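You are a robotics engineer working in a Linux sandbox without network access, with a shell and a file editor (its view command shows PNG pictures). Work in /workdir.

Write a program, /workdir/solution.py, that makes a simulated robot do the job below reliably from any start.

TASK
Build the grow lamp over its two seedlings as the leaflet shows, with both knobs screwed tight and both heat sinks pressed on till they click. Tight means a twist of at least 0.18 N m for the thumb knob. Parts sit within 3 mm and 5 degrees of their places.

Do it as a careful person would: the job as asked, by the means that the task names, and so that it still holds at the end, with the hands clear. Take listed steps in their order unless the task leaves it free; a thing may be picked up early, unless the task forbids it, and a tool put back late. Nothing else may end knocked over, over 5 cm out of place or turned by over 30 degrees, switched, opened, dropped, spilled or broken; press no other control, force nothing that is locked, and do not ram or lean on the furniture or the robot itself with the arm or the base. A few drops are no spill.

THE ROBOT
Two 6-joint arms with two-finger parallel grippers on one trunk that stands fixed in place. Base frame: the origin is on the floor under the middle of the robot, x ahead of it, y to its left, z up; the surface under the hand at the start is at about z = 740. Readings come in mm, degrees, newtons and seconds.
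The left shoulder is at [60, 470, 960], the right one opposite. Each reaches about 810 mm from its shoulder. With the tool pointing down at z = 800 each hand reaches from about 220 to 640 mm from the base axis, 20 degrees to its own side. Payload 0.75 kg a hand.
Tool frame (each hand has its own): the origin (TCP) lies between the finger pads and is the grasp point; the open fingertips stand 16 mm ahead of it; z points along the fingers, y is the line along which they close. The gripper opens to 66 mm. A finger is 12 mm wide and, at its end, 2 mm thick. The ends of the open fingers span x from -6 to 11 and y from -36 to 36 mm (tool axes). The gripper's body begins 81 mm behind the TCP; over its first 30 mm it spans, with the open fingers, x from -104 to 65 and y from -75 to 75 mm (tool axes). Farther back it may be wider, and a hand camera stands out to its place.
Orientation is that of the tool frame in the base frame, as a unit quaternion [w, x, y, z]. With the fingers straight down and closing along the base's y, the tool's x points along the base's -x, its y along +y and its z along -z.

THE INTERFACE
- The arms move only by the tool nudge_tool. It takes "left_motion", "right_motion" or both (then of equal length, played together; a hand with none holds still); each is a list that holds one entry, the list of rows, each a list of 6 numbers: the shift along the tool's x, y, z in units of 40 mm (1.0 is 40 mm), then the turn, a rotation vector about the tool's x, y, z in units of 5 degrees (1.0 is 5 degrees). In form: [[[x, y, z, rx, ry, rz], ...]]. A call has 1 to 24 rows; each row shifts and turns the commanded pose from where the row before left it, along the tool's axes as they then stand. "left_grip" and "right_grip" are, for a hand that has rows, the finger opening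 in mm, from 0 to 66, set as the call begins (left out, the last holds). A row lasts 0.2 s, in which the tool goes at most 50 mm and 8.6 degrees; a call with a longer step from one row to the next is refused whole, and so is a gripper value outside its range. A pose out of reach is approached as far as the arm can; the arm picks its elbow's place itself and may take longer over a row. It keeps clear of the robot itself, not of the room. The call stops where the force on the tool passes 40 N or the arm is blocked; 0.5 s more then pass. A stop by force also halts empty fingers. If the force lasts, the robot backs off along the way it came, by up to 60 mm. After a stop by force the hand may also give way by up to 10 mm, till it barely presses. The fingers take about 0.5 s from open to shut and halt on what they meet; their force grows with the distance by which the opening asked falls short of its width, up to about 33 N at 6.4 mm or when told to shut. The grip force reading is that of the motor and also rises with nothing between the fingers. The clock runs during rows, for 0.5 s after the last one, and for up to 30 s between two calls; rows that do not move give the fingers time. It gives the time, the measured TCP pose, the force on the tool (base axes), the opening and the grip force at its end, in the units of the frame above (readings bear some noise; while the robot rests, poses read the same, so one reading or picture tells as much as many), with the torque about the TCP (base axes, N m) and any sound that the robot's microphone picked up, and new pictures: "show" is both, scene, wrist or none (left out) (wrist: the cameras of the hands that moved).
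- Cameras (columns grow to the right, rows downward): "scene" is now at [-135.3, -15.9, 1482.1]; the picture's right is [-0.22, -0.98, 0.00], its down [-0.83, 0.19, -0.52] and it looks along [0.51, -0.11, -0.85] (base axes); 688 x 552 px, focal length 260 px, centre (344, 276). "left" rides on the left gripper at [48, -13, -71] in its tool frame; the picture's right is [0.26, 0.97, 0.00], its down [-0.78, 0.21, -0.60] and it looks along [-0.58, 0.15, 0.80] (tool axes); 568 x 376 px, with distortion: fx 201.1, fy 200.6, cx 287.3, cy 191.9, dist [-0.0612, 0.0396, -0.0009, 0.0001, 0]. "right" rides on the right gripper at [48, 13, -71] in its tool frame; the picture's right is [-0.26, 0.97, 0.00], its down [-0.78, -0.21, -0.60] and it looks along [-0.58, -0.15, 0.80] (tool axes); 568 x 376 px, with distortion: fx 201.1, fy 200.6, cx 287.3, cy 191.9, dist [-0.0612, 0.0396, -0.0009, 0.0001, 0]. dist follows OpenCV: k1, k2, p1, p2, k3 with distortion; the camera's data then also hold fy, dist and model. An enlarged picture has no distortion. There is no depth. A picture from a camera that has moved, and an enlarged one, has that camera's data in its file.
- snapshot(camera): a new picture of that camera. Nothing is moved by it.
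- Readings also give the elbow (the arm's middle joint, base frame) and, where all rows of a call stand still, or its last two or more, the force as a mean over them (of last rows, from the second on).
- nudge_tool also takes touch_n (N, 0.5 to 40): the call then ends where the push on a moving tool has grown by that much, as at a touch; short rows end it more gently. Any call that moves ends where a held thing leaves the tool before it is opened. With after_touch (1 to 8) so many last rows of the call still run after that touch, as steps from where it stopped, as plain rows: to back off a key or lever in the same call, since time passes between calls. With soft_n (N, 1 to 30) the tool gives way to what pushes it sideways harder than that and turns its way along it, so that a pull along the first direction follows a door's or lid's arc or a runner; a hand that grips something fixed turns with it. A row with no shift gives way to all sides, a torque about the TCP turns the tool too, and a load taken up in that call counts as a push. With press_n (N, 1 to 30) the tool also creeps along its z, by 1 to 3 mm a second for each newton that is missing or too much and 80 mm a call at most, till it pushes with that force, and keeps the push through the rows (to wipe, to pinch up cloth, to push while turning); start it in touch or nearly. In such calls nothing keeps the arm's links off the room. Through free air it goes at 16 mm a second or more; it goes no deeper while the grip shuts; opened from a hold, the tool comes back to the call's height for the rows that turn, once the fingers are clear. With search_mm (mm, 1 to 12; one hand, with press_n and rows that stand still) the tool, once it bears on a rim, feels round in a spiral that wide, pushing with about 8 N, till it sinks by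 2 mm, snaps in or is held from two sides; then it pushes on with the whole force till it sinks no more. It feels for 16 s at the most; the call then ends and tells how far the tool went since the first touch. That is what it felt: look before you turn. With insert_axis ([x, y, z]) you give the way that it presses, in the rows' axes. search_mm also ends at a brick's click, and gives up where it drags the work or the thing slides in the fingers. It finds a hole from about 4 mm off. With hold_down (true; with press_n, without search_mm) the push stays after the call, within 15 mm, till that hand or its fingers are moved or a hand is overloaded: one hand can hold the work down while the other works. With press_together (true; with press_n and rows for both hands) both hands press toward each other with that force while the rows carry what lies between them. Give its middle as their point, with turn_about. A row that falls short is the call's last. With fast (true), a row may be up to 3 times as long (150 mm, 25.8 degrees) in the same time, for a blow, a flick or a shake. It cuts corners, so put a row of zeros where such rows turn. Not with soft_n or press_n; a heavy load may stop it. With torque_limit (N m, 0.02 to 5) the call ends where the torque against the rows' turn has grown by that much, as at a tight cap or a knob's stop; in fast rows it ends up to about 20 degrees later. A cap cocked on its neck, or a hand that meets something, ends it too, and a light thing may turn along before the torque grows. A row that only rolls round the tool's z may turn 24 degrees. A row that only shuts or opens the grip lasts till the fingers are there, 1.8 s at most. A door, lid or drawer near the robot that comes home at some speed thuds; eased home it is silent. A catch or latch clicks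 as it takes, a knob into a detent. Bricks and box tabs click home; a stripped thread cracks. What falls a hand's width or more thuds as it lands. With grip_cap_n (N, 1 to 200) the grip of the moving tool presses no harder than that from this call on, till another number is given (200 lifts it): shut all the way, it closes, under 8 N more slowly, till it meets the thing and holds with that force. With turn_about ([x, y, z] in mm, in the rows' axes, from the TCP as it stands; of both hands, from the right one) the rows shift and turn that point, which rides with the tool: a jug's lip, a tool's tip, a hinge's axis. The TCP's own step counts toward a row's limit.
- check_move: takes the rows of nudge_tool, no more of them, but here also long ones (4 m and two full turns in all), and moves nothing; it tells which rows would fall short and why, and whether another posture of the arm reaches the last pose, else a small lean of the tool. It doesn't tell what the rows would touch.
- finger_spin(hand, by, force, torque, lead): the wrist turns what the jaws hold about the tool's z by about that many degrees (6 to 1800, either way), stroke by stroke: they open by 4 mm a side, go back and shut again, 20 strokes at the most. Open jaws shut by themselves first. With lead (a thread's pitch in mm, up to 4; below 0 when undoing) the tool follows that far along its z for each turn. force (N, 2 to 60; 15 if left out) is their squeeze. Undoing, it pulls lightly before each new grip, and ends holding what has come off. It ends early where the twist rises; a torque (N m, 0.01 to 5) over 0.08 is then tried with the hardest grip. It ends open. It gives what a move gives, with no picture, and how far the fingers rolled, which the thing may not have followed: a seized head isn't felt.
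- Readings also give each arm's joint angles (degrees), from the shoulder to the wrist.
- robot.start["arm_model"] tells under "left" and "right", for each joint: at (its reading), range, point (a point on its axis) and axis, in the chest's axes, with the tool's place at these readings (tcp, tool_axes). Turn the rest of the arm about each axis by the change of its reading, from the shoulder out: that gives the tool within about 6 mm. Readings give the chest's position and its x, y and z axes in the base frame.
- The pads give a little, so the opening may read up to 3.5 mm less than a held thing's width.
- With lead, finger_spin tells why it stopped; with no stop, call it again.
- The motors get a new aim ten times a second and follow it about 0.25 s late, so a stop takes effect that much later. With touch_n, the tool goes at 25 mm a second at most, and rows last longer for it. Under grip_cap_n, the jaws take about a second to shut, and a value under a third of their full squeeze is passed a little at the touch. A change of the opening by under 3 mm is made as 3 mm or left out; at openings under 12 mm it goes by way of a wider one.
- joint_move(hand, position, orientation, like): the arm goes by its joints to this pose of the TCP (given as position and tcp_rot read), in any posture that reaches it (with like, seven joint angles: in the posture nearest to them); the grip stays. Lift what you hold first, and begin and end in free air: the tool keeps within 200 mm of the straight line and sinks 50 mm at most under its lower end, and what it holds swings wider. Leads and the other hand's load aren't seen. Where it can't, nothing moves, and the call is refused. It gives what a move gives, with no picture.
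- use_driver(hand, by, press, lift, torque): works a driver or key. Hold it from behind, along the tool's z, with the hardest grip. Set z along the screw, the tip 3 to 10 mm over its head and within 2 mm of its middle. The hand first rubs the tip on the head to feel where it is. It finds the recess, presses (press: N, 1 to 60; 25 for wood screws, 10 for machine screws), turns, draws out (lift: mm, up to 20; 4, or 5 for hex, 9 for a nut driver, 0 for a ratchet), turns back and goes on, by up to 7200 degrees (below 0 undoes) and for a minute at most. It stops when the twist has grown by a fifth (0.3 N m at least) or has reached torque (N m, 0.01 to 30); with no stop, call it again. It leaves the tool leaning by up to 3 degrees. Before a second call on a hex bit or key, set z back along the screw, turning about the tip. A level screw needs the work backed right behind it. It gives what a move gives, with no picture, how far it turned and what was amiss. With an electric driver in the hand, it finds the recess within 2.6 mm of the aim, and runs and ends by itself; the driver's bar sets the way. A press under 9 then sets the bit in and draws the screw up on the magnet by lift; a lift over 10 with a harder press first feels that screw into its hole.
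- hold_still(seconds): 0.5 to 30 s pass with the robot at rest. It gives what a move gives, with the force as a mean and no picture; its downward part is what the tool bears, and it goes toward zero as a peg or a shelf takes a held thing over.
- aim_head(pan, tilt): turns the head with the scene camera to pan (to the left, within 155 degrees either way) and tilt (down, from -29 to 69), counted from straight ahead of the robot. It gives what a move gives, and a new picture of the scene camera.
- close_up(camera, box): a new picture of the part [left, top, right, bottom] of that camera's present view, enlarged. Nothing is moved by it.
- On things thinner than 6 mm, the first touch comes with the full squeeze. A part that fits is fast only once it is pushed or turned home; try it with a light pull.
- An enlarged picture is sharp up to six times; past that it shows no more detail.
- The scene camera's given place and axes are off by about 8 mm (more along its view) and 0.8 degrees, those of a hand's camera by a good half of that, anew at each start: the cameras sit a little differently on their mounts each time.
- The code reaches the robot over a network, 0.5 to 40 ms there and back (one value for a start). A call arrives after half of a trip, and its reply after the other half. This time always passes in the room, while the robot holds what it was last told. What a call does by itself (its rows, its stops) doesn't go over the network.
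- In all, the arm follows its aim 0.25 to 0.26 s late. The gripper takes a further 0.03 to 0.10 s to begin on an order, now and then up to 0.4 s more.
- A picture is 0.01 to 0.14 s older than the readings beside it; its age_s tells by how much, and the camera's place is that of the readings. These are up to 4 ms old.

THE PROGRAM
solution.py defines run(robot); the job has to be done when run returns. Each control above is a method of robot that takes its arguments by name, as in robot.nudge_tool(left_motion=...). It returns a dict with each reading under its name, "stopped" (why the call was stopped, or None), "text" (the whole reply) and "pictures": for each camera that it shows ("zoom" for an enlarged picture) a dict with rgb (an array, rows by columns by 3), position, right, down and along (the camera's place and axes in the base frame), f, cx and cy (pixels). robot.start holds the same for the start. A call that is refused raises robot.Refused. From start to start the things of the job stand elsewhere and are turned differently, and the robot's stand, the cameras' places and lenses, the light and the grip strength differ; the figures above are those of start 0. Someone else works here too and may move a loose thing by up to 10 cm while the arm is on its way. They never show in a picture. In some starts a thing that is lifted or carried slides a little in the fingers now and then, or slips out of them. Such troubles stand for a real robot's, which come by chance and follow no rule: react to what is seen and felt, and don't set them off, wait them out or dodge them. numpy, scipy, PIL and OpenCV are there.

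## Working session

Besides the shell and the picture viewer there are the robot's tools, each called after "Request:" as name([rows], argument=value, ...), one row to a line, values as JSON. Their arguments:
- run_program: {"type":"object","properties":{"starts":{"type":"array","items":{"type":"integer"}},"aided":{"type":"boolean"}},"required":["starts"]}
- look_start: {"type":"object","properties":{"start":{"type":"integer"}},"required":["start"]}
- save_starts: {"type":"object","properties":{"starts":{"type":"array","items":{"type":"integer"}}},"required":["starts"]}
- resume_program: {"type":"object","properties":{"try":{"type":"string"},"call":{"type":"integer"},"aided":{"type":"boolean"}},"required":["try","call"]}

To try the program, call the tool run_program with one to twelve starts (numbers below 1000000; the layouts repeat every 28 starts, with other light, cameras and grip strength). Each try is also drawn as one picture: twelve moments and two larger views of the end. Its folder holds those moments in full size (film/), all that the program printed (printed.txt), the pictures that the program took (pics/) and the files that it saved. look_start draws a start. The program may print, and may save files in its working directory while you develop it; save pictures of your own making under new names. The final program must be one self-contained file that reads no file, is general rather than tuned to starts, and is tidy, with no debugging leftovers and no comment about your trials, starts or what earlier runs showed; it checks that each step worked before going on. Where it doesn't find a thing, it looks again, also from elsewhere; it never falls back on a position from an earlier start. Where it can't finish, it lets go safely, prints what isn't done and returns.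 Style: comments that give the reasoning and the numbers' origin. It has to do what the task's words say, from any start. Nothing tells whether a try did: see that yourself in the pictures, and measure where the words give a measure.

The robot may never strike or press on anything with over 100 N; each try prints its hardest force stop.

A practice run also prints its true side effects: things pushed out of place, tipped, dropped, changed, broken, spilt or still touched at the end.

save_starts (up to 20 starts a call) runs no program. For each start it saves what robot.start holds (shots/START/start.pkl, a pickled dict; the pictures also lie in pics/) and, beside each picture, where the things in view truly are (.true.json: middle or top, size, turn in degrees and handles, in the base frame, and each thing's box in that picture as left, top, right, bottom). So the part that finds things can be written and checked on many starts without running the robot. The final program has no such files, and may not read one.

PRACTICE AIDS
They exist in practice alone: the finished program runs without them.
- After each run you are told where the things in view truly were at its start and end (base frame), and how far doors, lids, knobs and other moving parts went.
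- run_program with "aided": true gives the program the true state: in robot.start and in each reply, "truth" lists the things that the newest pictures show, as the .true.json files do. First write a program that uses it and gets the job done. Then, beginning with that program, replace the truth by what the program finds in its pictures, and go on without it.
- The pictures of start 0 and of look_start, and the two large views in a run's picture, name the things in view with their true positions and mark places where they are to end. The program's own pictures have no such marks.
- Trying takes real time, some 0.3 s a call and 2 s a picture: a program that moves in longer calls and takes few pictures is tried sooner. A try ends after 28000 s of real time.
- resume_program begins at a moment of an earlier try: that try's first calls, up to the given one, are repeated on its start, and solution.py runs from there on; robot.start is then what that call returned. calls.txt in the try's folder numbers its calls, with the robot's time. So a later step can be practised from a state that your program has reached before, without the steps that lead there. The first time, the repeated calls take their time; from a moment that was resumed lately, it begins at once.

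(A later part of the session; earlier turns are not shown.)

```bash
cd /workdir && cat /tmp/dry1.txt | cut -c1-260; grep -vE " (line|glide|grip|piece) " runs/023_start0/out.txt | sed -n '/mount shade/,$p' | cut -c1-170 | head -150
```

```text
 0 sau:r0 pot:r10 pot:l10? pot:l10 pos:l0> pos:r0 pos:l20? pos:l20 bar:r0@90? bar:r10@60 kno:r0/90 kno:r0> kno:l0/90 sha:r0 sha:r30 mod:r0 mod:l10 sin:r0? sin:r0 press:r0 sin:r20? sin:r25 press:l15 | 470 calls 3549 rows 17s
 1 MISSING ['post holder'] sau:l0 pot:l5 pot:l35 pos:l30 pos:l0 bar:l10@60 kno:r15/134 kno:r20? kno:r20> kno:l0/90 sha:r20 sha:r40 mod:l15 mod:l35 sin:l15 press:l15 sin:r0? sin:r0> sin:l0 press:l0 | 513 calls 3772 rows 28s
 2 MISSING ['post holder'] sau:r0 pot:r15 pot:l0 sin:r0> pos:l10> pos:r0 pos:l5 bar:l25@90? bar:r20@90 kno:r0/90 kno:r5> kno:l0/90 sha:r0 sha:r20 mod:r0 mod:l5 sin:r0? sin:r0 press:r0 sin:l5 press:l10 | 484 calls 3615 rows 34s
 3 sau:l0 pot:l0 pot:l0 pos:l15 pos:l0 bar:l10 kno:r10/164 kno:r0? kno:r5> kno:l0/90 sha:l10 sha:r5> sha:l5 mod:l0 mod:l0 sin:r25 press:l0 sin:r15? sin:r15> sin:l0 press:l0 | 555 calls 4074 rows 26s
 4 sau:l0 pot:l10 pot:l0 pos:l15 pos:l0 bar:l10 kno:r20/164 kno:r25> kno:l0/90 sha:r30 sha:l35 mod:l5 mod:l25 sin:l5 press:l5 sin:r15> sin:l0 press:l0 | 535 calls 3865 rows 17s
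 5 sau:r0 pot:r0? pot:r5 pot:l10 pos:l0? pos:l0> pos:r0 pos:l5 bar:r15@30 kno:r0/90 kno:r30/164 sha:r0 sha:r30 mod:r0 mod:l20 sin:r5? sin:r0 press:r0 sin:r25 press:r10 | 524 calls 3825 rows 30s
 6 MISSING ['post holder'] sau:l0 pot:l0 pot:l0 pos:l15 pos:l5 bar:l20@115? bar:r30@115 kno:r15/164 kno:r30> kno:l0/90 sha:l0 sha:r5> sha:l0 mod:l0 mod:l30 sin:l0? sin:l0 press:l5 sin:l25? sin:r0> sin:l0 press:l0 | 555 calls 4019 rows 21s
 7 MISSING ['post holder'] sau:r0 pot:l20 pot:l0? pot:l20 pos:l5> pos:r0 pos:l15 bar:r35@60? bar:r20@115 kno:r0/90 kno:r0> kno:l0/90 sha:r0 sha:r35 mod:r0 mod:l5 sin:r0 press:r0 sin:r25 press:l10 | 469 calls 3547 rows 21s
 8 MISSING ['post holder'] sau:l5 pot:l15 pot:l0 mod:r0> pos:l0> pos:r0 pos:l5 bar:r35@60 kno:r0/90 kno:r5> kno:l0/90 sha:r10 sha:r40 mod:r10 mod:l0 sin:r10? sin:r10 press:r10 sin:l25 press:l5 | 479 calls 3547 rows 22s
 9 MISSING ['post holder'] sau:l0 pot:l5 pot:l0 mod:r0> pos:l30? pos:l30 pos:l0? pos:l0 bar:l15@90? bar:l30@60 kno:r30/164 kno:r0> kno:l0/90 sha:r35 sha:r30> sha:l0 mod:l10 mod:l0 sin:l20 press:l15 sin:r15> sin:l10 press:l0 | 565 calls 4070 rows 22s
10 sau:r0 pot:l25 pot:l5 pos:l0? pos:l0> pos:r0 pos:l10 bar:r10@60 kno:r0/90 kno:r0> kno:l0/90 sha:r0 sha:r35 mod:r0 mod:l10 sin:r0 press:r0 sin:r25 press:l15 | 470 calls 3571 rows 23s
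11 MISSING ['post holder'] sau:r0 pot:l25 pot:l0 mod:l0> kno:l45? kno:r45> pos:l0> pos:r0 pos:l10? pos:l10 bar:l25@60 kno:r0/90 kno:l0/90 sha:r5 sha:r30 mod:r20 mod:l10 sin:r0? sin:r0 press:r0 sin:l20 press:l10 | 488 calls 3658 rows 33s
12 sau:l0 pot:l15 pot:l15 pos:l45 pos:l0 bar:l20@115 kno:r20/164 kno:r25> kno:l0/90 sha:r30 sha:r15> sha:l15 mod:l20 mod:r0> mod:l0 sin:r30 press:l20 sin:r0? sin:r0> sin:l0 press:l5 | 570 calls 4193 rows 20s
13 MISSING ['post holder'] sau:r0 pot:l10 pot:r35? pot:r40 pos:l0> pos:r0 pos:l10? pos:l15 bar:r25@30? bar:r15@60 kno:r0/90 kno:r0> kno:l10/134 sha:r5 sha:r10? sha:r10 mod:r0 mod:r5 sin:r0 press:r0 sin:r10 press:r10 | 512 calls 3767 rows 22s
Mishap: no grip reaches the bar
14 sau:l0 pot:l5 pot:l0? pot:l15 XXX | 48 calls 318 rows 2s
15 sau:l5 pot:l15 pot:l0 pos:l0> pos:r0 pos:l0 bar:l20@60 kno:r0/90 kno:r0> kno:l0/90 sha:r5 sha:r40 mod:r20 mod:l5 sin:r5? sin:r5 press:r5 sin:r35? sin:r30 press:l5 | 465 calls 3468 rows 19s
16 sau:l0 pot:l5 pot:l0 pos:l30? pos:l30 pos:l15 bar:l25 kno:r0/90 kno:r5> kno:l0/90 sha:r15 sha:r35 mod:l10 mod:l25 sin:r15 press:r15 sin:l30? sin:l20 press:l0 | 453 calls 3343 rows 13s
17 sau:l0 pot:l15 pot:l10 pos:l0> pos:r0 pos:l20 bar:l15@90 kno:r0/90 kno:r20> kno:l0/90 sha:r10 sha:r35 mod:l20 mod:r35 sin:r10? sin:r10 press:r15 sin:l20? sin:l20 press:l0 | 467 calls 3543 rows 13s
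18 sau:l5 pot:l15 pot:l0 pos:l0? pos:l0> pos:r0 pos:l5? pos:l0 bar:l30? bar:l20@30 kno:r0/90 kno:r0> kno:l0/90 sha:r10 sha:r35 mod:r10 mod:l5 sin:r10 press:r10 sin:r35 press:l5 | 465 calls 3463 rows 17s
19 MISSING ['post holder'] sau:r0 pot:l25 pot:l5 mod:l0> pos:l20> pos:r0 pos:l35 bar:r15@90 kno:r0/90 kno:r0> kno:l0/90 sha:r0 sha:r20 mod:r0 mod:l10 sin:r0 press:r5 sin:r30? sin:r25 press:l10 | 479 calls 3549 rows 22s
20 MISSING ['post holder'] sau:l20 pot:l25 pos:l5> pot:l25 pos:l0? pos:l0> drag:l130 pos:r0 pos:l0 bar:l30 kno:r10/134 kno:r20> kno:l0/90 sha:r15 sha:r35 mod:r15 mod:l10 sin:r15 press:r15 sin:r35? sin:r35 press:l15 | 530 calls 3914 rows 25s
Mishap: no grip reaches the knob
21 MISSING ['post holder'] sau:r0 pot:l0 pot:l20 sin:r0? sin:r0> pos:l0> pos:r0 pos:l0 bar:l15@60 kno:r0/90 XXX | 241 calls 1804 rows 19s
22 MISSING ['post holder'] sau:l0 pot:l0 pot:l0 mod:r0> pos:l25? pos:l25 pos:l0? pos:l0 bar:l25@60? bar:l20@115 kno:r10/164 kno:r0> kno:l0/90 sha:r25 sha:r15> sha:l0 mod:r25 mod:r0> mod:l0 sin:l5? sin:l5 press:l10 sin:l25 press:l0 | 564 calls 4083 rows 22s
23 MISSING ['post holder'] sau:l0 pot:l10 pot:l0 kno:r0> pos:l35 pos:l0 bar:l25@115 kno:r0/90 kno:r0> kno:l0/90 sha:r15 sha:r35 mod:r15 mod:l0 sin:r15 press:r15 sin:r35 press:l0 | 463 calls 3428 rows 18s
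24 sau:l0 pot:l0 pot:l0 mod:l0> pos:l10 pos:l0 bar:l10 kno:r20/134 kno:r30> kno:l0/90 sha:r25 sha:r5> sha:l0 mod:l0 mod:l35 sin:l5 press:l0 sin:r0? sin:r0> sin:l0 press:l0 | 531 calls 3839 rows 21s
25 sau:r0 pot:r10 pos:l0? pos:l0> pot:l0? pot:l5> pot:r15 mod:r5> kno:r0> pos:r0 pos:l25 bar:r10@30 kno:r0/90 kno:r10/164 sha:r0 sha:r0 mod:r0 mod:r0 sin:r0? sin:r0 press:r0 sin:r0? sin:r0 press:r0 | 559 calls 3970 rows 31s
26 sau:l0 pot:l0 pot:l0 sha:r0> pos:l15 pos:l0 bar:l15 kno:r15/164 kno:r25> kno:l0/90 sha:l20 sha:l40 mod:l0 mod:r20> mod:l0 sin:l5 press:l5 sin:r0> sin:l0 press:l0 | 566 calls 4102 rows 17s
27 MISSING ['post holder'] sau:r20 pot:r40 pot:l30 sha:r0> drag:r130 kno:r0> pos:l15? pos:l20> pos:r10 pos:l35? pos:l35 bar:r35 kno:r15/134 kno:r5> kno:l25/259 sha:r25 sha:r35 mod:r20 mod:l35 sin:r15 press:r20 sin:r0> sin:r35 press:r35 | 720 calls 4855 rows 27
 488   926 mount shade place[450  11 882]
 488   926   plan shade[ 367 -365  740] place[450  11 882] -> (4.46,R,(240,20,0),place[450  11 882],(330,20,0))
 488   926   plan shade[ 665 -271  740] place[450  11 882] -> (3.43,R,(0,20,0),place[450  11 882],(330,20,0))
 488   926   pick R shade[ 665 -271  740] (0,20,0)
 491   934     fit#91 shade 0.78 [ 665.16 -273.69  740.19] yaw -0.3 tilt 0.2 d [-0.1 -2.7  0.2 -0.   0.2  0. ]
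 498   944   put R place[450  11 882] (330,20,0)
 500   949     fit#92 shade 0.84 [494.36 -17.6  918.95] yaw 59.0 tilt 1.1 d [ 0.5 -0.3  0.1 -0.3  0.1 -0. ]
 501   949     fit#93 bar 0.76 [449.97 -40.99 894.54] yaw 89.7 tilt 0.3 d [ 0.4 -0.5  0.5  0.  -0.2  0. ]
 511   962     tap R place[450  11 883] [448.2   7.2 922.8] -> 4.57
 513   964     fit#94 shade 0.82 [452.86  10.45 916.76] yaw 59.4 tilt 0.6 d [ 0.  -0.   0.1 -0.1 -0.9  0. ]
 521   975     tap R place[450  11 883] [447.5   7.8 922.7] -> 4.62
 523   977     fit#95 shade 0.84 [450.82  11.54 920.62] yaw 59.3 tilt 0.3 d [-0.   0.   0.  -0.  -0.9  0. ]
 530   985     tap R place[450  11 883] [448.2   5.7 922.7] -> 4.66
 532   987     fit#96 shade 0.80 [450.63   9.91 918.8 ] yaw 59.3 tilt 0.4 d [-0. -0.  0.  0.  0.  0.]
 536   992     tap R place[450  11 883] [449.1   8.3 922.7] -> 24.08
 538   994     fit#97 shade 0.80 [453.42  10.02 917.07] yaw 59.2 tilt 0.1 d [-0.  0. -0.  0. -0.  0.]
 546  1003     tap R place[450  11 883] [446.2   6.7 922.7] -> 4.83
 548  1004     fit#98 shade 0.83 [450.79  10.79 919.91] yaw 59.5 tilt 0.2 d [ 0.   0.   0.  -0.  -0.1  0. ]
 550  1008     tap R place[450  11 883] [450.    5.8 922.7] -> 25.19
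 552  1009     fit#99 shade 0.86 [456.65   8.75 920.5 ] yaw 59.3 tilt 0.6 d [-0.   0.   0.   0.1 -0.6 -0. ]
 554  1011     fit#100 shade 0.80 [463.98  34.3  929.67] yaw 59.6 tilt 0.2 d [ 0. -0.  0.  0.  0.  0.]
 555  1011     fit#101 bar 0.86 [451.06 -41.76 894.84] yaw 89.7 tilt 0.3 d [-0.8 -1.1  0.3 -0.   0.   0. ]
 559  1017     tap R place[451  10 883] [449.1   6.2 922.9] -> 24.70
 561  1018     fit#102 shade 0.79 [452.48  11.47 925.44] yaw 59.5 tilt 0.4 d [-0.  0.  0. -0. -0.  0.]
 570  1030     tap R place[451  10 883] [450.1   6.5 922.9] -> 4.90
 572  1032     fit#103 shade 0.81 [452.89  10.17 918.8 ] yaw 59.5 tilt 0.8 d [-0.  -0.   0.  -0.  -0.6 -0. ]
 581  1043     tap R place[451  10 883] [447.9   6.6 922.8] -> 4.77
 583  1045     fit#104 shade 0.81 [451.42  10.26 919.5 ] yaw 59.1 tilt 0.4 d [ 0. -0.  0.  0. -0.  0.]
 592  1054     tap R place[451  10 883] [449.8   4.6 922.8] -> 4.71
 594  1056     fit#105 shade 0.80 [451.35   9.7  918.48] yaw 59.2 tilt 0.7 d [-0.  0.  0.  0.  0.  0.]
 599  1064     tap R place[451  10 883] [449.7   7.9 922.8] -> 25.36
 601  1066     fit#106 shade 0.78 [454.78  12.42 924.31] yaw 59.3 tilt 0.2 d [ 0.  0. -0.  0. -0.  0.]
 608  1074     tap R place[451  10 883] [447.2   5.  922.8] -> 12.14
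 610  1076     fit#107 shade 0.80 [451.58   9.99 922.01] yaw 59.4 tilt 0.1 d [-0. -0. -0.  0.  0. -0.]
 612  1078     fit#108 shade 0.81 [465.3   32.73 927.44] yaw 59.9 tilt 0.3 d [ 0. -0. -0.  0. -0.  0.]
 613  1078     fit#109 bar 0.84 [449.71 -42.15 894.94] yaw 89.7 tilt 0.3 d [-0.4  1.3  0.1 -0.1  0.  -0. ]
 624  1091     tap R place[450  10 883] [447.8   5.7 922.9] -> 4.58
 626  1093     fit#110 shade 0.79 [451.94  10.45 918.02] yaw 59.3 tilt 0.4 d [-0.  -0.   0.   0.  -0.3 -0. ]
 633  1101     tap R place[450  10 883] [447.7   4.7 922.9] -> 4.61
 635  1103     fit#111 shade 0.79 [451.3    9.81 920.95] yaw 59.3 tilt 0.4 d [ 0.   0.  -0.   0.   0.1 -0. ]
 643  1113     tap R place[450  10 883] [448.8   6.5 922.9] -> 5.00
 645  1114     fit#112 shade 0.82 [453.33  10.28 919.02] yaw 59.4 tilt 0.4 d [-0.  -0.   0.  -0.  -0.5  0. ]
 647  1118     tap R place[450  10 883] [446.2   5.7 922.8] -> 25.57
 649  1119     fit#113 shade 0.82 [450.46  11.6  920.83] yaw 59.2 tilt 0.8 d [-0.   0.   0.  -0.1 -1.3  0. ]
 651  1122     tap R place[450  10 883] [449.    4.1 922.7] -> 25.08
 653  1123     fit#114 shade 0.80 [453.83   7.49 920.44] yaw 59.3 tilt 1.4 d [-0.   0.   0.  -0.1 -1.3  0. ]
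 655  1126     tap R place[450  10 883] [447.4   7.5 922.6] -> 25.26
 657  1127     fit#115 shade 0.85 [452.17  11.78 918.6 ] yaw 59.0 tilt 0.9 d [-0.  -0.   0.1 -0.1 -1.2  0. ]
 659  1130     fit#116 shade 0.85 [463.46  33.76 935.11] yaw 59.8 tilt 0.8 d [-0.  0. -0.  0. -0.  0.]
 660  1130     fit#117 bar 0.83 [450.57 -42.21 894.91] yaw 89.4 tilt 0.3 d [-0.  -1.1 -0.   0.1  0.  -0.2]
 671  1144     tap R place[451  10 883] [448.5   5.  922.4] -> 5.45
 673  1146     fit#118 shade 0.85 [452.17  10.34 915.88] yaw 59.0 tilt 0.7 d [ 0.  -0.   0.  -0.  -0.2 -0. ]
 682  1156     tap R place[451  10 883] [447.6   5.6 922.3] -> 5.38
 684  1158     fit#119 shade 0.85 [452.61   9.86 918.22] yaw 58.8 tilt 0.4 d [ 0.  -0.   0.   0.  -0.3  0. ]
 696  1172     tap R place[451  10 883] [448.7   3.7 922.3] -> 5.46
 698  1174     fit#120 shade 0.83 [449.78   8.94 916.77] yaw 59.0 tilt 1.0 d [ 0.   0.  -0.   0.1  0.8 -0. ]
 701  1178     tap R place[451  10 883] [449.3   6.5 922.4] -> 25.08
 703  1180     fit#121 shade 0.87 [457.31  13.2  921.03] yaw 59.1 tilt 1.0 d [-0.  -0.  -0.   0.1  0.3 -0. ]
 716  1194     tap R place[451  10 883] [446.7   4.5 922.4] -> 5.14
 718  1196     fit#122 shade 0.84 [449.9    9.44 916.89] yaw 58.9 tilt 0.4 d [ 0.6 -0.   0.1  0.7 -0.4  0. ]
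 720  1199     tap R place[451  10 883] [450.9   4.6 922.3] -> 25.05
 722  1200     fit#123 shade 0.85 [457.37   9.1  917.18] yaw 58.9 tilt 0.5 d [-0.   0.   0.   0.  -0.8 -0. ]
 724  1203     fit#124 shade 0.85 [465.02  31.87 928.91] yaw 59.5 tilt 0.5 d [ 0. -0.  0.  0. -0.  0.]
 725  1203     fit#125 bar 0.83 [450.78 -42.29 894.75] yaw 89.5 tilt 0.3 d [-0.1 -0.1 -0.2  0.  -0.   0.1]
 729  1208     tap R place[451  10 883] [449.    5.3 922. ] -> 24.50
 731  1210     fit#126 shade 0.85 [452.4    9.19 919.86] yaw 58.9 tilt 0.1 d [ 0.  0.  0. -0. -0.  0.]
 738  1218     tap R place[451  10 883] [449.9   5.8 922. ] -> 5.52
 740  1220     fit#127 shade 0.83 [453.75   9.9  916.15] yaw 59.1 tilt 0.5 d [-0.   0.   0.  -0.  -0.2  0. ]
 748  1230     tap R place[451  10 883] [447.7   5.6 922. ] -> 5.24
 750  1232     fit#128 shade 0.83 [451.01   8.83 917.78] yaw 59.0 tilt 0.1 d [-0.  0. -0.  0. -0.  0.]
 753  1236     tap R place[451  10 883] [449.9   3.9 922. ] -> 25.08
 755  1237     fit#129 shade 0.84 [455.06   8.83 916.93] yaw 59.6 tilt 1.0 d [ 0.   0.   0.1 -0.  -1.4  0. ]
 762  1245     tap R place[451  10 883] [449.2   7.  921.8] -> 6.02
 764  1247     fit#130 shade 0.88 [453.13   9.72 917.54] yaw 58.9 tilt 0.4 d [-0.  -0.  -0.  -0.  -0.2  0. ]
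 767  1252     tap R place[451  10 883] [447.1   3.7 921.8] -> 24.64
 769  1253     fit#131 shade 0.85 [451.6    7.33 917.52] yaw 58.9 tilt 0.2 d [-0.   0.   0.  -0.  -0.3  0. ]
 769  1253     TROUBLE the shade does not go in
 769  1253   recover
 773  1259     survey None
 781  1265       stock#3 gone () new () missing ()
 781  1265     put R spot[300   0 740] (60,20,0)
 784  1274       fit#132 shade 0.90 [300.91  -2.86 754.77] yaw 60.9 tilt 0.9 d [ 0.  0. -0.  0. -0.  0.]
 786  1276     let_go R shade
 789  1280   plan shade[ 367 -365  740] place[451  10 883] -> (4.46,R,(240,20,0),place[451  10 883],(330,20,0))
 789  1280   plan shade[301   2 741] place[451  10 883] -> (2.24,L,(240,15,0),place[451  10 883],(225,15,0))
 789  1280   pick L shade[301   2 741] (240,15,0)
 792  1291     fit#133 shade 0.81 [301.44   0.83 740.47] yaw 61.3 tilt 0.3 d [-0.5 -0.6 -1.   0.8  0.8  0. ]
 800  1302   put L place[451  10 883] (225,15,0)
 802  1306     fit#134 shade 0.80 [487.05  36.72 920.34] yaw 73.7 tilt 0.9 d [0.4 1.1 0.2 0.2 0.  0. ]
 803  1306     fit#135 bar 0.81 [450.38 -39.7  894.86] yaw 90.2 tilt 0.3 d [2.6 1.  0.1 0.  0.  0.7]
 815  1322     tap L place[450  12 883] [449.1  14.8 925.3] -> 0.41
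 815  1322   let_go L shade
 819  1325     fit#136 shade 0.79 [450.21  11.05 881.79] yaw 75.0 tilt 0.1 d [-0.2 -0.7 -1.7  0.3 -0.3 -0. ]
 819  1325   sits L shade[450  11 882] place[450  12 883] -> True
 819  1325     miss [-1.3 -0.  -1.3] tilt 0.1 yaw -0.2 true None
 819  1325 CHECKPOINT 9 call 819
 819  1325 mount shade place[450 -92 883]
 819  1325   plan shade[ 367 -365  740] place[450 -92 883] -> (0.12,R,(15,0,0),place[450 -92 883],(315,0,0))
 819  1325   pick R shade[ 367 -365  740] (15,0,0)
 822  1334     fit#137 shade 0.75 [ 367.28 -366.38  739.84] yaw -0.3 tilt 0.2 d [-0.2 -1.  -0.2 -0.   0.2  0. ]
 830  1346   put R place[450 -92 883] (315,0,0)
 832  1350     fit#138 shade 0.79 [ 491.19 -127.18  907.56] yaw 30.2 tilt 1.1 d [ 0.6 -0.4  0.   0.   0.1  0. ]
 833  1350     fit#139 bar 0.79 [448.94 -41.8  894.93] yaw 89.8 tilt 0.5 d [-2.1  1.8 -0.1  0.  -0.2 -0.4]
 845  1365     tap R place[449 -94 882] [449.  -93.8 925.4] -> -0.43
 845  1365   let_go R shade
 849  1369     fit#140 shade 0.79 [449.52 -93.67 881.91] yaw 29.6 tilt 0.1 d [ 0.4 -0.1 -0.2 -0.2  0.3 -0. ]
 849  1369   sits R shade[450 -94 882] place[449 -94 882] -> True
 849  1369     miss [ 0.  -0.8 -0.6] tilt 0.1 yaw -0.2 true None
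 849  1369 CHECKPOINT 10 call 849
 849  1369 mount light module place[450  11 919]
 849  1369   plan light module[370 189 740] place[450  11 919] -> (2.65,L,(315,15,0),place[450  11 919],(240,15,0))
 849  1369   plan light module[ 295 -300  740] place[450  11 919] -> (4.47,R,(165,20,0),place[450  11 919],(345,20,0))
 849  1369   pick L light module[370 189 740] (315,15,0)
 852  1378     fit#141 light module 0.96 [367.73 188.17 740.07] yaw -0.3 tilt 0.6 d [-1.8 -0.9  0.1  0.3  0.6 -0. ]
 858  1387   put L place[450  11 919] (240,15,0)
 860  1391     fit#142 light module 0.95 [489.92  42.4  930.79] yaw 0.1 tilt 0.4 d [-0.1  1.1 -0.1  0.1  0.1 -0. ]
 861  1391     fit#143 shade 0.79 [450.41  11.67 881.7 ] yaw 75.0 tilt 0.1 d [ 0.6 -0.2 -0.1  0.2 -0.   0. ]
 869  1402     tap L place[450  12 919] [449.6  14.1 944. ] -> 0.20
 869  1402   let_go L light module
 873  1406     fit#144 light module 0.95 [451.48  11.36 919.06] yaw -0.1 tilt 1.3 d [ 0.3 -0.6  0.1  0.9  1.4  0. ]
 873  1406   sits L light module[451  11 919] place[450  12 919] -> True
 873  1406     miss [-0.  -1.   0.4] tilt 1.3 yaw -0.0 true None
 873  1406 CHECKPOINT 11 call 873
 873  1406 mount light module place[450 -94 919]
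 873  1406   plan light module[ 295 -300  740] place[450 -94 919] -> (0.14,R,(30,0,0),place[450 -94 919],(15,0,0))
 873  1406   pick R light module[ 295 -300  740] (30,0,0)
 876  1414     fit#145 light module 0.95 [ 294.35 -299.91  740.01] yaw -0.3 tilt 0.5 d [-0.6  0.1  0.  -0.1  0.4  0. ]
 882  1423   put R place[450 -94 919] (15,0,0)
 884  1427     fit#146 light module 0.96 [ 489.21 -129.54  928.81] yaw 14.5 tilt 1.0 d [ 0.4 -0.4  0.  -0.   0.1  0. ]
 885  1427     fit#147 shade 0.81 [449.81 -93.83 882.25] yaw 29.6 tilt 0.2 d [ 0.3 -0.3  0.3  0.1  0.1  0. ]
 892  1438     tap R place[450 -94 919] [449.9 -94.3 944. ] -> 7.73
 893  1439     !! nudge_tool None ['heard: thud']
 894  1439     fit#148 light module 0.95 [442.23 -85.8  940.08] yaw 15.1 tilt 1.0 d [ 0.2 -0.   0.3  0.  -0.2 -0. ]
 902  1450     tap R place[450 -94 919] [449.3 -93.5 943.8] -> 0.56
 902  1450   let_go R light module
 906  1453     fit#149 light module 0.95 [448.94 -94.12 919.81] yaw 14.1 tilt 1.3 d [-0.6  0.1 -0.  -0.5  1.5  0. ]
 906  1453   sits R light module[449 -94 920] place[450 -94 919] -> True
 906  1453     miss [-1.   0.3  0.6] tilt 1.3 yaw -0.4 true None
 906  1453 CHECKPOINT 12 call 906
 906  1453 mount heat sink place[450  12 919]
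 906  1453   plan heat sink[ 477 -233  740] place[450  12 919] -> (9.82,R,(105,25,0),place[450  12 919],(285,25,0))
 906  1453   plan heat sink[ 342 -229  740] place[450  12 919] -> (6.55,R,(150,20,0),place[450  12 919],(330,20,0))
 906  1453   pick R heat sink[ 342 -229  740] (150,20,0)
 908  1458     fit#150 heat sink 0.92 [ 342.06 -228.09  739.29] yaw -30.1 tilt 0.1 d [-0.7  0.8 -0.7  0.1  0.1 -0.1]
 915  1470   put R place[450  12 919] (330,20,0)
 917  1475     fit#151 heat sink 0.97 [496.29 -15.91 935.27] yaw -86.9 tilt 1.0 d [ 0.6 -0.4 -0.4 -0.1  0.9  2.4]
 918  1475     fit#152 shade 0.75 [449.87  10.06 882.32] yaw 75.0 tilt 0.2 d [-1.7  0.1  0.6  0.1  0.   0. ]
 926  1487     tap R place[450  10 919] [448.9   7.5 939.6] -> 1.00
 926  1487   let_go R heat sink
 930  1490     fit#153 heat sink 0.82 [451.06  10.96 920.27] yaw -90.5 tilt 0.3 d [-0.1  0.1 -0.3 -0.4 -0.7 -0.1]
```

View /workdir/runs/023_start0/film.png

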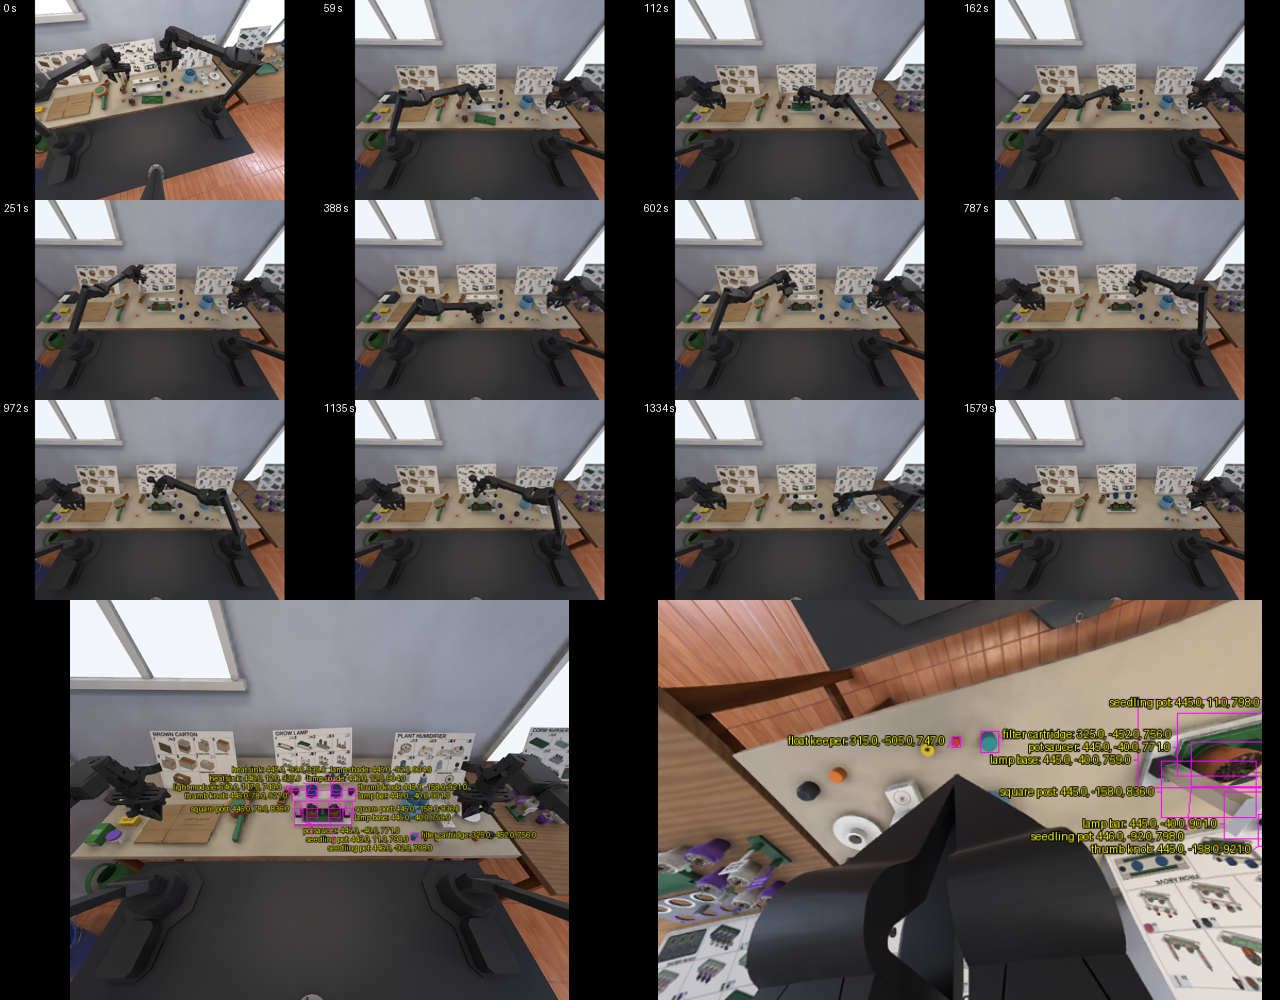

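```bash
cd /workdir && awk '$1>=498 && $1<=523' runs/023_start0/out.txt | cut -c1-150; echo; awk '$1>=882 && $1<=903' runs/023_start0/out.txt | cut -c1-150; echo; awk '$1>=926' runs/023_start0/out.txt | cut -c1-170
```

```text
 498   944     line z810.3 err [ 0.  -1.2 -4.7] [-0.3  0.3  0.1] F [-1.8, -0.3, -5.3] 44.7
 498   944   put R place[450  11 882] (330,20,0)
 500   949     fit#92 shade 0.84 [494.36 -17.6  918.95] yaw 59.0 tilt 1.1 d [ 0.5 -0.3  0.1 -0.3  0.1 -0. ]
 501   949     fit#93 bar 0.76 [449.97 -40.99 894.54] yaw 89.7 tilt 0.3 d [ 0.4 -0.5  0.5  0.  -0.2  0. ]
 502   951       line z960.8 err [ 0.8 -1.8  0.1] [-0.2 -0.5 -0.2] F [14.7, 17.7, 2.3] 44.7
 503   952       line z962.8 err [ 0.4 -0.1 -2.4] [-0.1 -0.2  0.1] F [-0.8, -1.2, -4.3] 44.7
 507   958       glide 4 err [ 0.4 -0.   1. ] [ 0.   0.1 -0.1]
 508   959       line z942.8 err [-0.2 -0.8 -3.4] [-0.1  0.  -0.1] F [7.3, 10.2, 3.7] 44.7
 509   960       line z933.4 err [-0.7 -0.8 -0.9] [-0.   0.1 -0.1] F [2.2, 3.0, 3.9] 44.7
 510   961       line z926.6 err [-0.1 -1.   1. ] [ 0.1  0.  -0.2] F [3.8, 2.8, 9.3] 44.7
 511   962       line z921.6 err [ 0.7 -1.1  5.8] [ 0.4 -0.2 -0.3] F [4.1, 3.7, 15.0] 44.7
 511   962     tap R place[450  11 883] [448.2   7.2 922.8] -> 4.57
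 512   964     line z960.8 err [ 0.6 -0.9 -4.4] [-0.  0.  0.] F [-1.7, -1.2, -6.2] 44.7
 513   964     fit#94 shade 0.82 [452.86  10.45 916.76] yaw 59.4 tilt 0.6 d [ 0.  -0.   0.1 -0.1 -0.9  0. ]
 517   970       glide 4 err [ 0.3 -0.2  4.2] [ 0.  -0.  -0.1]
 518   972       line z942.7 err [-1.3 -0.8 -3.9] [-0.   0.2 -0.2] F [4.1, 5.1, 3.0] 44.7
 519   973       line z932.9 err [-0.8 -0.8 -1.7] [ 0.1  0.1 -0.3] F [3.5, 3.7, 3.8] 44.7
 520   974       line z925.2 err [ 0.1 -1.   2.1] [ 0.5  0.  -0.4] F [6.2, 7.1, 14.1] 44.7
 521   975       line z921.3 err [ 0.8 -1.3  6. ] [ 0.7 -0.3 -0.3] F [6.1, 5.5, 15.3] 44.7
 521   975     tap R place[450  11 883] [447.5   7.8 922.7] -> 4.62
 522   977     line z960.7 err [-0.1  0.3 -0.4] [ 0.3 -0.  -0. ] F [-1.4, -1.4, -5.6] 44.7
 523   977     fit#95 shade 0.84 [450.82  11.54 920.62] yaw 59.3 tilt 0.3 d [-0.   0.   0.  -0.  -0.9  0. ]

 882  1423     line z794.8 err [-1.3 -0.6 -2.6] [-0.6  0.7 -0.2] F [-1.6, -0.3, -7.8] 24.4
 882  1423   put R place[450 -94 919] (15,0,0)
 884  1427     fit#146 light module 0.96 [ 489.21 -129.54  928.81] yaw 14.5 tilt 1.0 d [ 0.4 -0.4  0.  -0.   0.1  0. ]
 885  1427     fit#147 shade 0.81 [449.81 -93.83 882.25] yaw 29.6 tilt 0.2 d [ 0.3 -0.3  0.3  0.1  0.1  0. ]
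 886  1430       line z963.0 err [  1.6 -25.2 -16.1] [-2.1 -0.3 -1.6] F [20.6, 6.8, 5.5] 24.4
 887  1430       line z965.0 err [ -0.9 -22.  -16.7] [-2.6  0.1 -1.6] F [2.9, -13.0, -0.1] 24.4
 891  1436       glide 4 err [ 0.5  6.3 -3.2] [0.  0.6 0.1]
 892  1438       line z945.0 err [1.6 4.4 6.7] [ 1.1 -0.6 -0.1] F [12.8, 11.4, 8.8] 24.4
 892  1438     tap R place[450 -94 919] [449.9 -94.3 944. ] -> 7.73
 893  1439     !! nudge_tool None ['heard: thud']
 893  1439     line z963.0 err [-1.9  6.6  1.3] [0.  0.7 0.5] F [-5.4, -6.4, -5.0] 24.4
 894  1439     fit#148 light module 0.95 [442.23 -85.8  940.08] yaw 15.1 tilt 1.0 d [ 0.2 -0.   0.3  0.  -0.2 -0. ]
 895  1440       line z962.8 err [-2.3  6.  -7. ] [-0.6  1.   0.5] F [-13.3, -12.2, -5.3] 24.4
 896  1441       line z964.8 err [-0.7  2.6 -3.5] [-0.3  0.7  0.5] F [-10.2, -9.8, -3.0] 24.4
 900  1447       glide 4 err [ 0.6 -0.1  1.2] [-0.  -0.3  0.1]
 901  1448       line z944.8 err [-0.3 -0.8  0.1] [ 0.2  0.2 -0.3] F [12.4, 12.7, 2.8] 24.4
 902  1450       line z940.8 err [-0.3 -0.8  3.6] [ 0.4 -0.1 -0.5] F [8.7, 9.5, 9.8] 24.4
 902  1450     tap R place[450 -94 919] [449.3 -93.5 943.8] -> 0.56
 902  1450   let_go R light module

 926  1487       line z936.6 err [ 0.6 -0.3  4. ] [ 0.7 -0.5 -0.1] F [9.0, 10.2, 9.8] 46.0
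 926  1487     tap R place[450  10 919] [448.9   7.5 939.6] -> 1.00
 926  1487   let_go R heat sink
 928  1489     grip (66.0,) 65.8 0.1
 929  1490     line z978.6 err [ 0.1 -1.3  2.9] [ 0.2 -0.4 -0.3] F [-12.7, -14.9, -5.4] 65.8
 930  1490     fit#153 heat sink 0.82 [451.06  10.96 920.27] yaw -90.5 tilt 0.3 d [-0.1  0.1 -0.3 -0.4 -0.7 -0.1]
 930  1490   sits R heat sink[451  11 920] place[450  10 919] -> True
 930  1490     miss [ 0.9 -1.1  0.9] tilt 0.3 yaw -0.2 true None
 930  1490 CHECKPOINT 13 call 930
 930  1490 press heat sink[451  11 920]
 934  1504   glide 2 err [ 0.3  0.1 -0.2] [-0.3 -0.1  0.1]
 935  1505   line z966.3 err [-0.   1.3  4.3] [-0.1 -0.3  0.4] F [12.0, -15.3, 4.7] 0.0
 936  1506     push 10 tool [448.45  16.06 967.68] yaw 135.0 gap 0.0 25.9 F [7.0, -9.2, 15.8] T [-0.14, -0.01, -0.01]
 937  1507     push 14 tool [448.16  15.56 967.48] yaw 135.1 gap 0.0 26.0 F [-8.3, 9.7, 10.4] T [-0.13, -0.1, 0.0]
 938  1508     push 18 tool [448.34  15.18 967.66] yaw 135.1 gap 0.0 25.7 F [-10.1, 11.0, 15.8] T [-0.13, -0.04, 0.05]
 939  1508   !! nudge_tool None ['heard: snap']
 939  1508     push 22 tool [448.34  14.37 967.15] yaw 135.1 gap 0.0 25.8 F [-10.5, 11.1, 16.5] T [-0.18, -0.12, -0.01]
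 941  1511   line z987.6 err [ 1.5 -0.7  0.8] [-0.2  0.1  0.1] F [-12.1, 13.5, -5.5] 0.0
 941  1511 mount heat sink place[450 -94 919]
 941  1511   plan heat sink[ 477 -233  740] place[450 -94 919] -> (9.79,R,(105,25,0),place[450 -94 919],(285,25,0))
 941  1511   pick R heat sink[ 477 -233  740] (105,25,0)
 945  1524     fit#154 heat sink 0.05 [ 477.23 -205.86  740.28] yaw 126.8 tilt 0.1 d [25.6  8.8  0.3 -0.1  0.1 56.6]
 945  1524     forget heat sink[ 477 -233  740]
 945  1524     survey [ 476.77 -232.95  740.  ]
 954  1534       stock#4 gone () new (heat sink[ 445 -278  740]) missing ()
 954  1534   -> False
 954  1534   plan heat sink[ 445 -278  740] place[450 -94 919] -> (2.33,R,(300,0,0),place[450 -94 919],(300,0,0))
 954  1534   pick R heat sink[ 445 -278  740] (300,0,0)
 956  1540     fit#155 heat sink 0.87 [ 445.26 -279.25  739.36] yaw 69.9 tilt 0.2 d [-0.6 -0.8 -0.6 -0.2 -0.  -0.7]
 957  1543     glide 1 err [-1.   0.6 -1.2] [ 0.1 -0.1  0.5]
 958  1544     line z763.4 err [-2.3 -0.5 -1.4] [-0.5  0.4  0. ] F [-0.4, 0.4, 3.8] 65.8
 959  1545     line z759.4 err [ 0.1 -0.6  0.6] [-0.2 -0.3  0. ] F [0.3, 1.1, 3.4] 65.8
 960  1547     grip (0, 200, 4) 46.0 33.1
 961  1548     line z789.5 err [-1.6 -0.9 -4.5] [-0.5  0.4  0. ] F [-0.5, -1.6, -6.1] 46.0
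 961  1548   put R place[450 -94 919] (300,0,0)
 963  1552     fit#156 heat sink 0.95 [ 498.86 -124.55  945.44] yaw 89.1 tilt 0.9 d [ 0.2 -0.4  0.2 -0.3 -0.3 -0.3]
 964  1552     fit#157 shade 0.87 [448.83 -93.71 882.12] yaw 29.6 tilt 0.1 d [-0.9  0.6 -0.1 -0.1 -0.2 -0. ]
 965  1554       line z969.0 err [ 1.4 -1.6 -6.6] [-0.9  0.3 -0.2] F [15.9, 15.8, 2.8] 46.0
 966  1555       line z960.0 err [ 0.7 -0.1 -1.9] [-0.4 -0.1 -0.1] F [14.4, 12.9, 1.9] 46.0
 968  1558       glide 2 err [ 0.5 -0.   1.5] [ 0.1 -0.1  0.1]
 969  1560       line z940.0 err [-0.3 -0.2 -0.2] [ 0.1  0.1 -0.3] F [8.0, 8.8, 8.1] 46.0
 970  1561       line z936.0 err [ 0.8 -0.3  3.7] [ 0.5 -0.3 -0.6] F [10.1, 10.2, 15.5] 46.0
 970  1561     tap R place[449 -94 919] [449.4 -93.9 939. ] -> 0.72
 970  1561   let_go R heat sink
 972  1562     grip (66.0,) 65.8 0.2
 973  1564     line z978.9 err [ 0.5 -0.9  1.8] [ 0.1 -0.2 -0.3] F [-8.8, -7.8, -2.9] 65.8
 974  1564     fit#158 heat sink 0.84 [450.01 -93.45 919.46] yaw 87.4 tilt 0.5 d [ 0.  -0.3 -0.5 -0.2  0.3 -1.5]
 974  1564   sits R heat sink[450 -93 919] place[449 -94 919] -> True
 974  1564     miss [ 0.3 -1.1  0.3] tilt 0.5 yaw -2.3 true None
 974  1564 CHECKPOINT 14 call 974
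 974  1564 press heat sink[450 -93 919]
 977  1570   glide 2 err [-0.  -0.3 -1.6] [-0.3  0.3 -0.3]
 978  1571   line z964.5 err [-0.1 -1.2  3.7] [ 0.1 -0.4 -0.1] F [14.1, 13.8, 7.4] 0.0
 979  1572     push 10 tool [450.32 -94.58 967.24] yaw -137.6 gap 0.0 26.1 F [10.2, 10.9, 23.1] T [-0.18, 0.19, -0.02]
 980  1573   !! nudge_tool None ['heard: snap']
 980  1573     push 14 tool [449.71 -94.86 966.64] yaw -137.6 gap 0.0 25.8 F [-2.7, 1.3, 20.6] T [0.12, 0.05, -0.07]
 982  1575   line z983.8 err [ 0.2  0.8 -2.3] [0.1 0.2 0. ] F [-12.5, -12.7, -5.7] 0.0
 983  1579 doubts []
 983  1579 cpu 79
```

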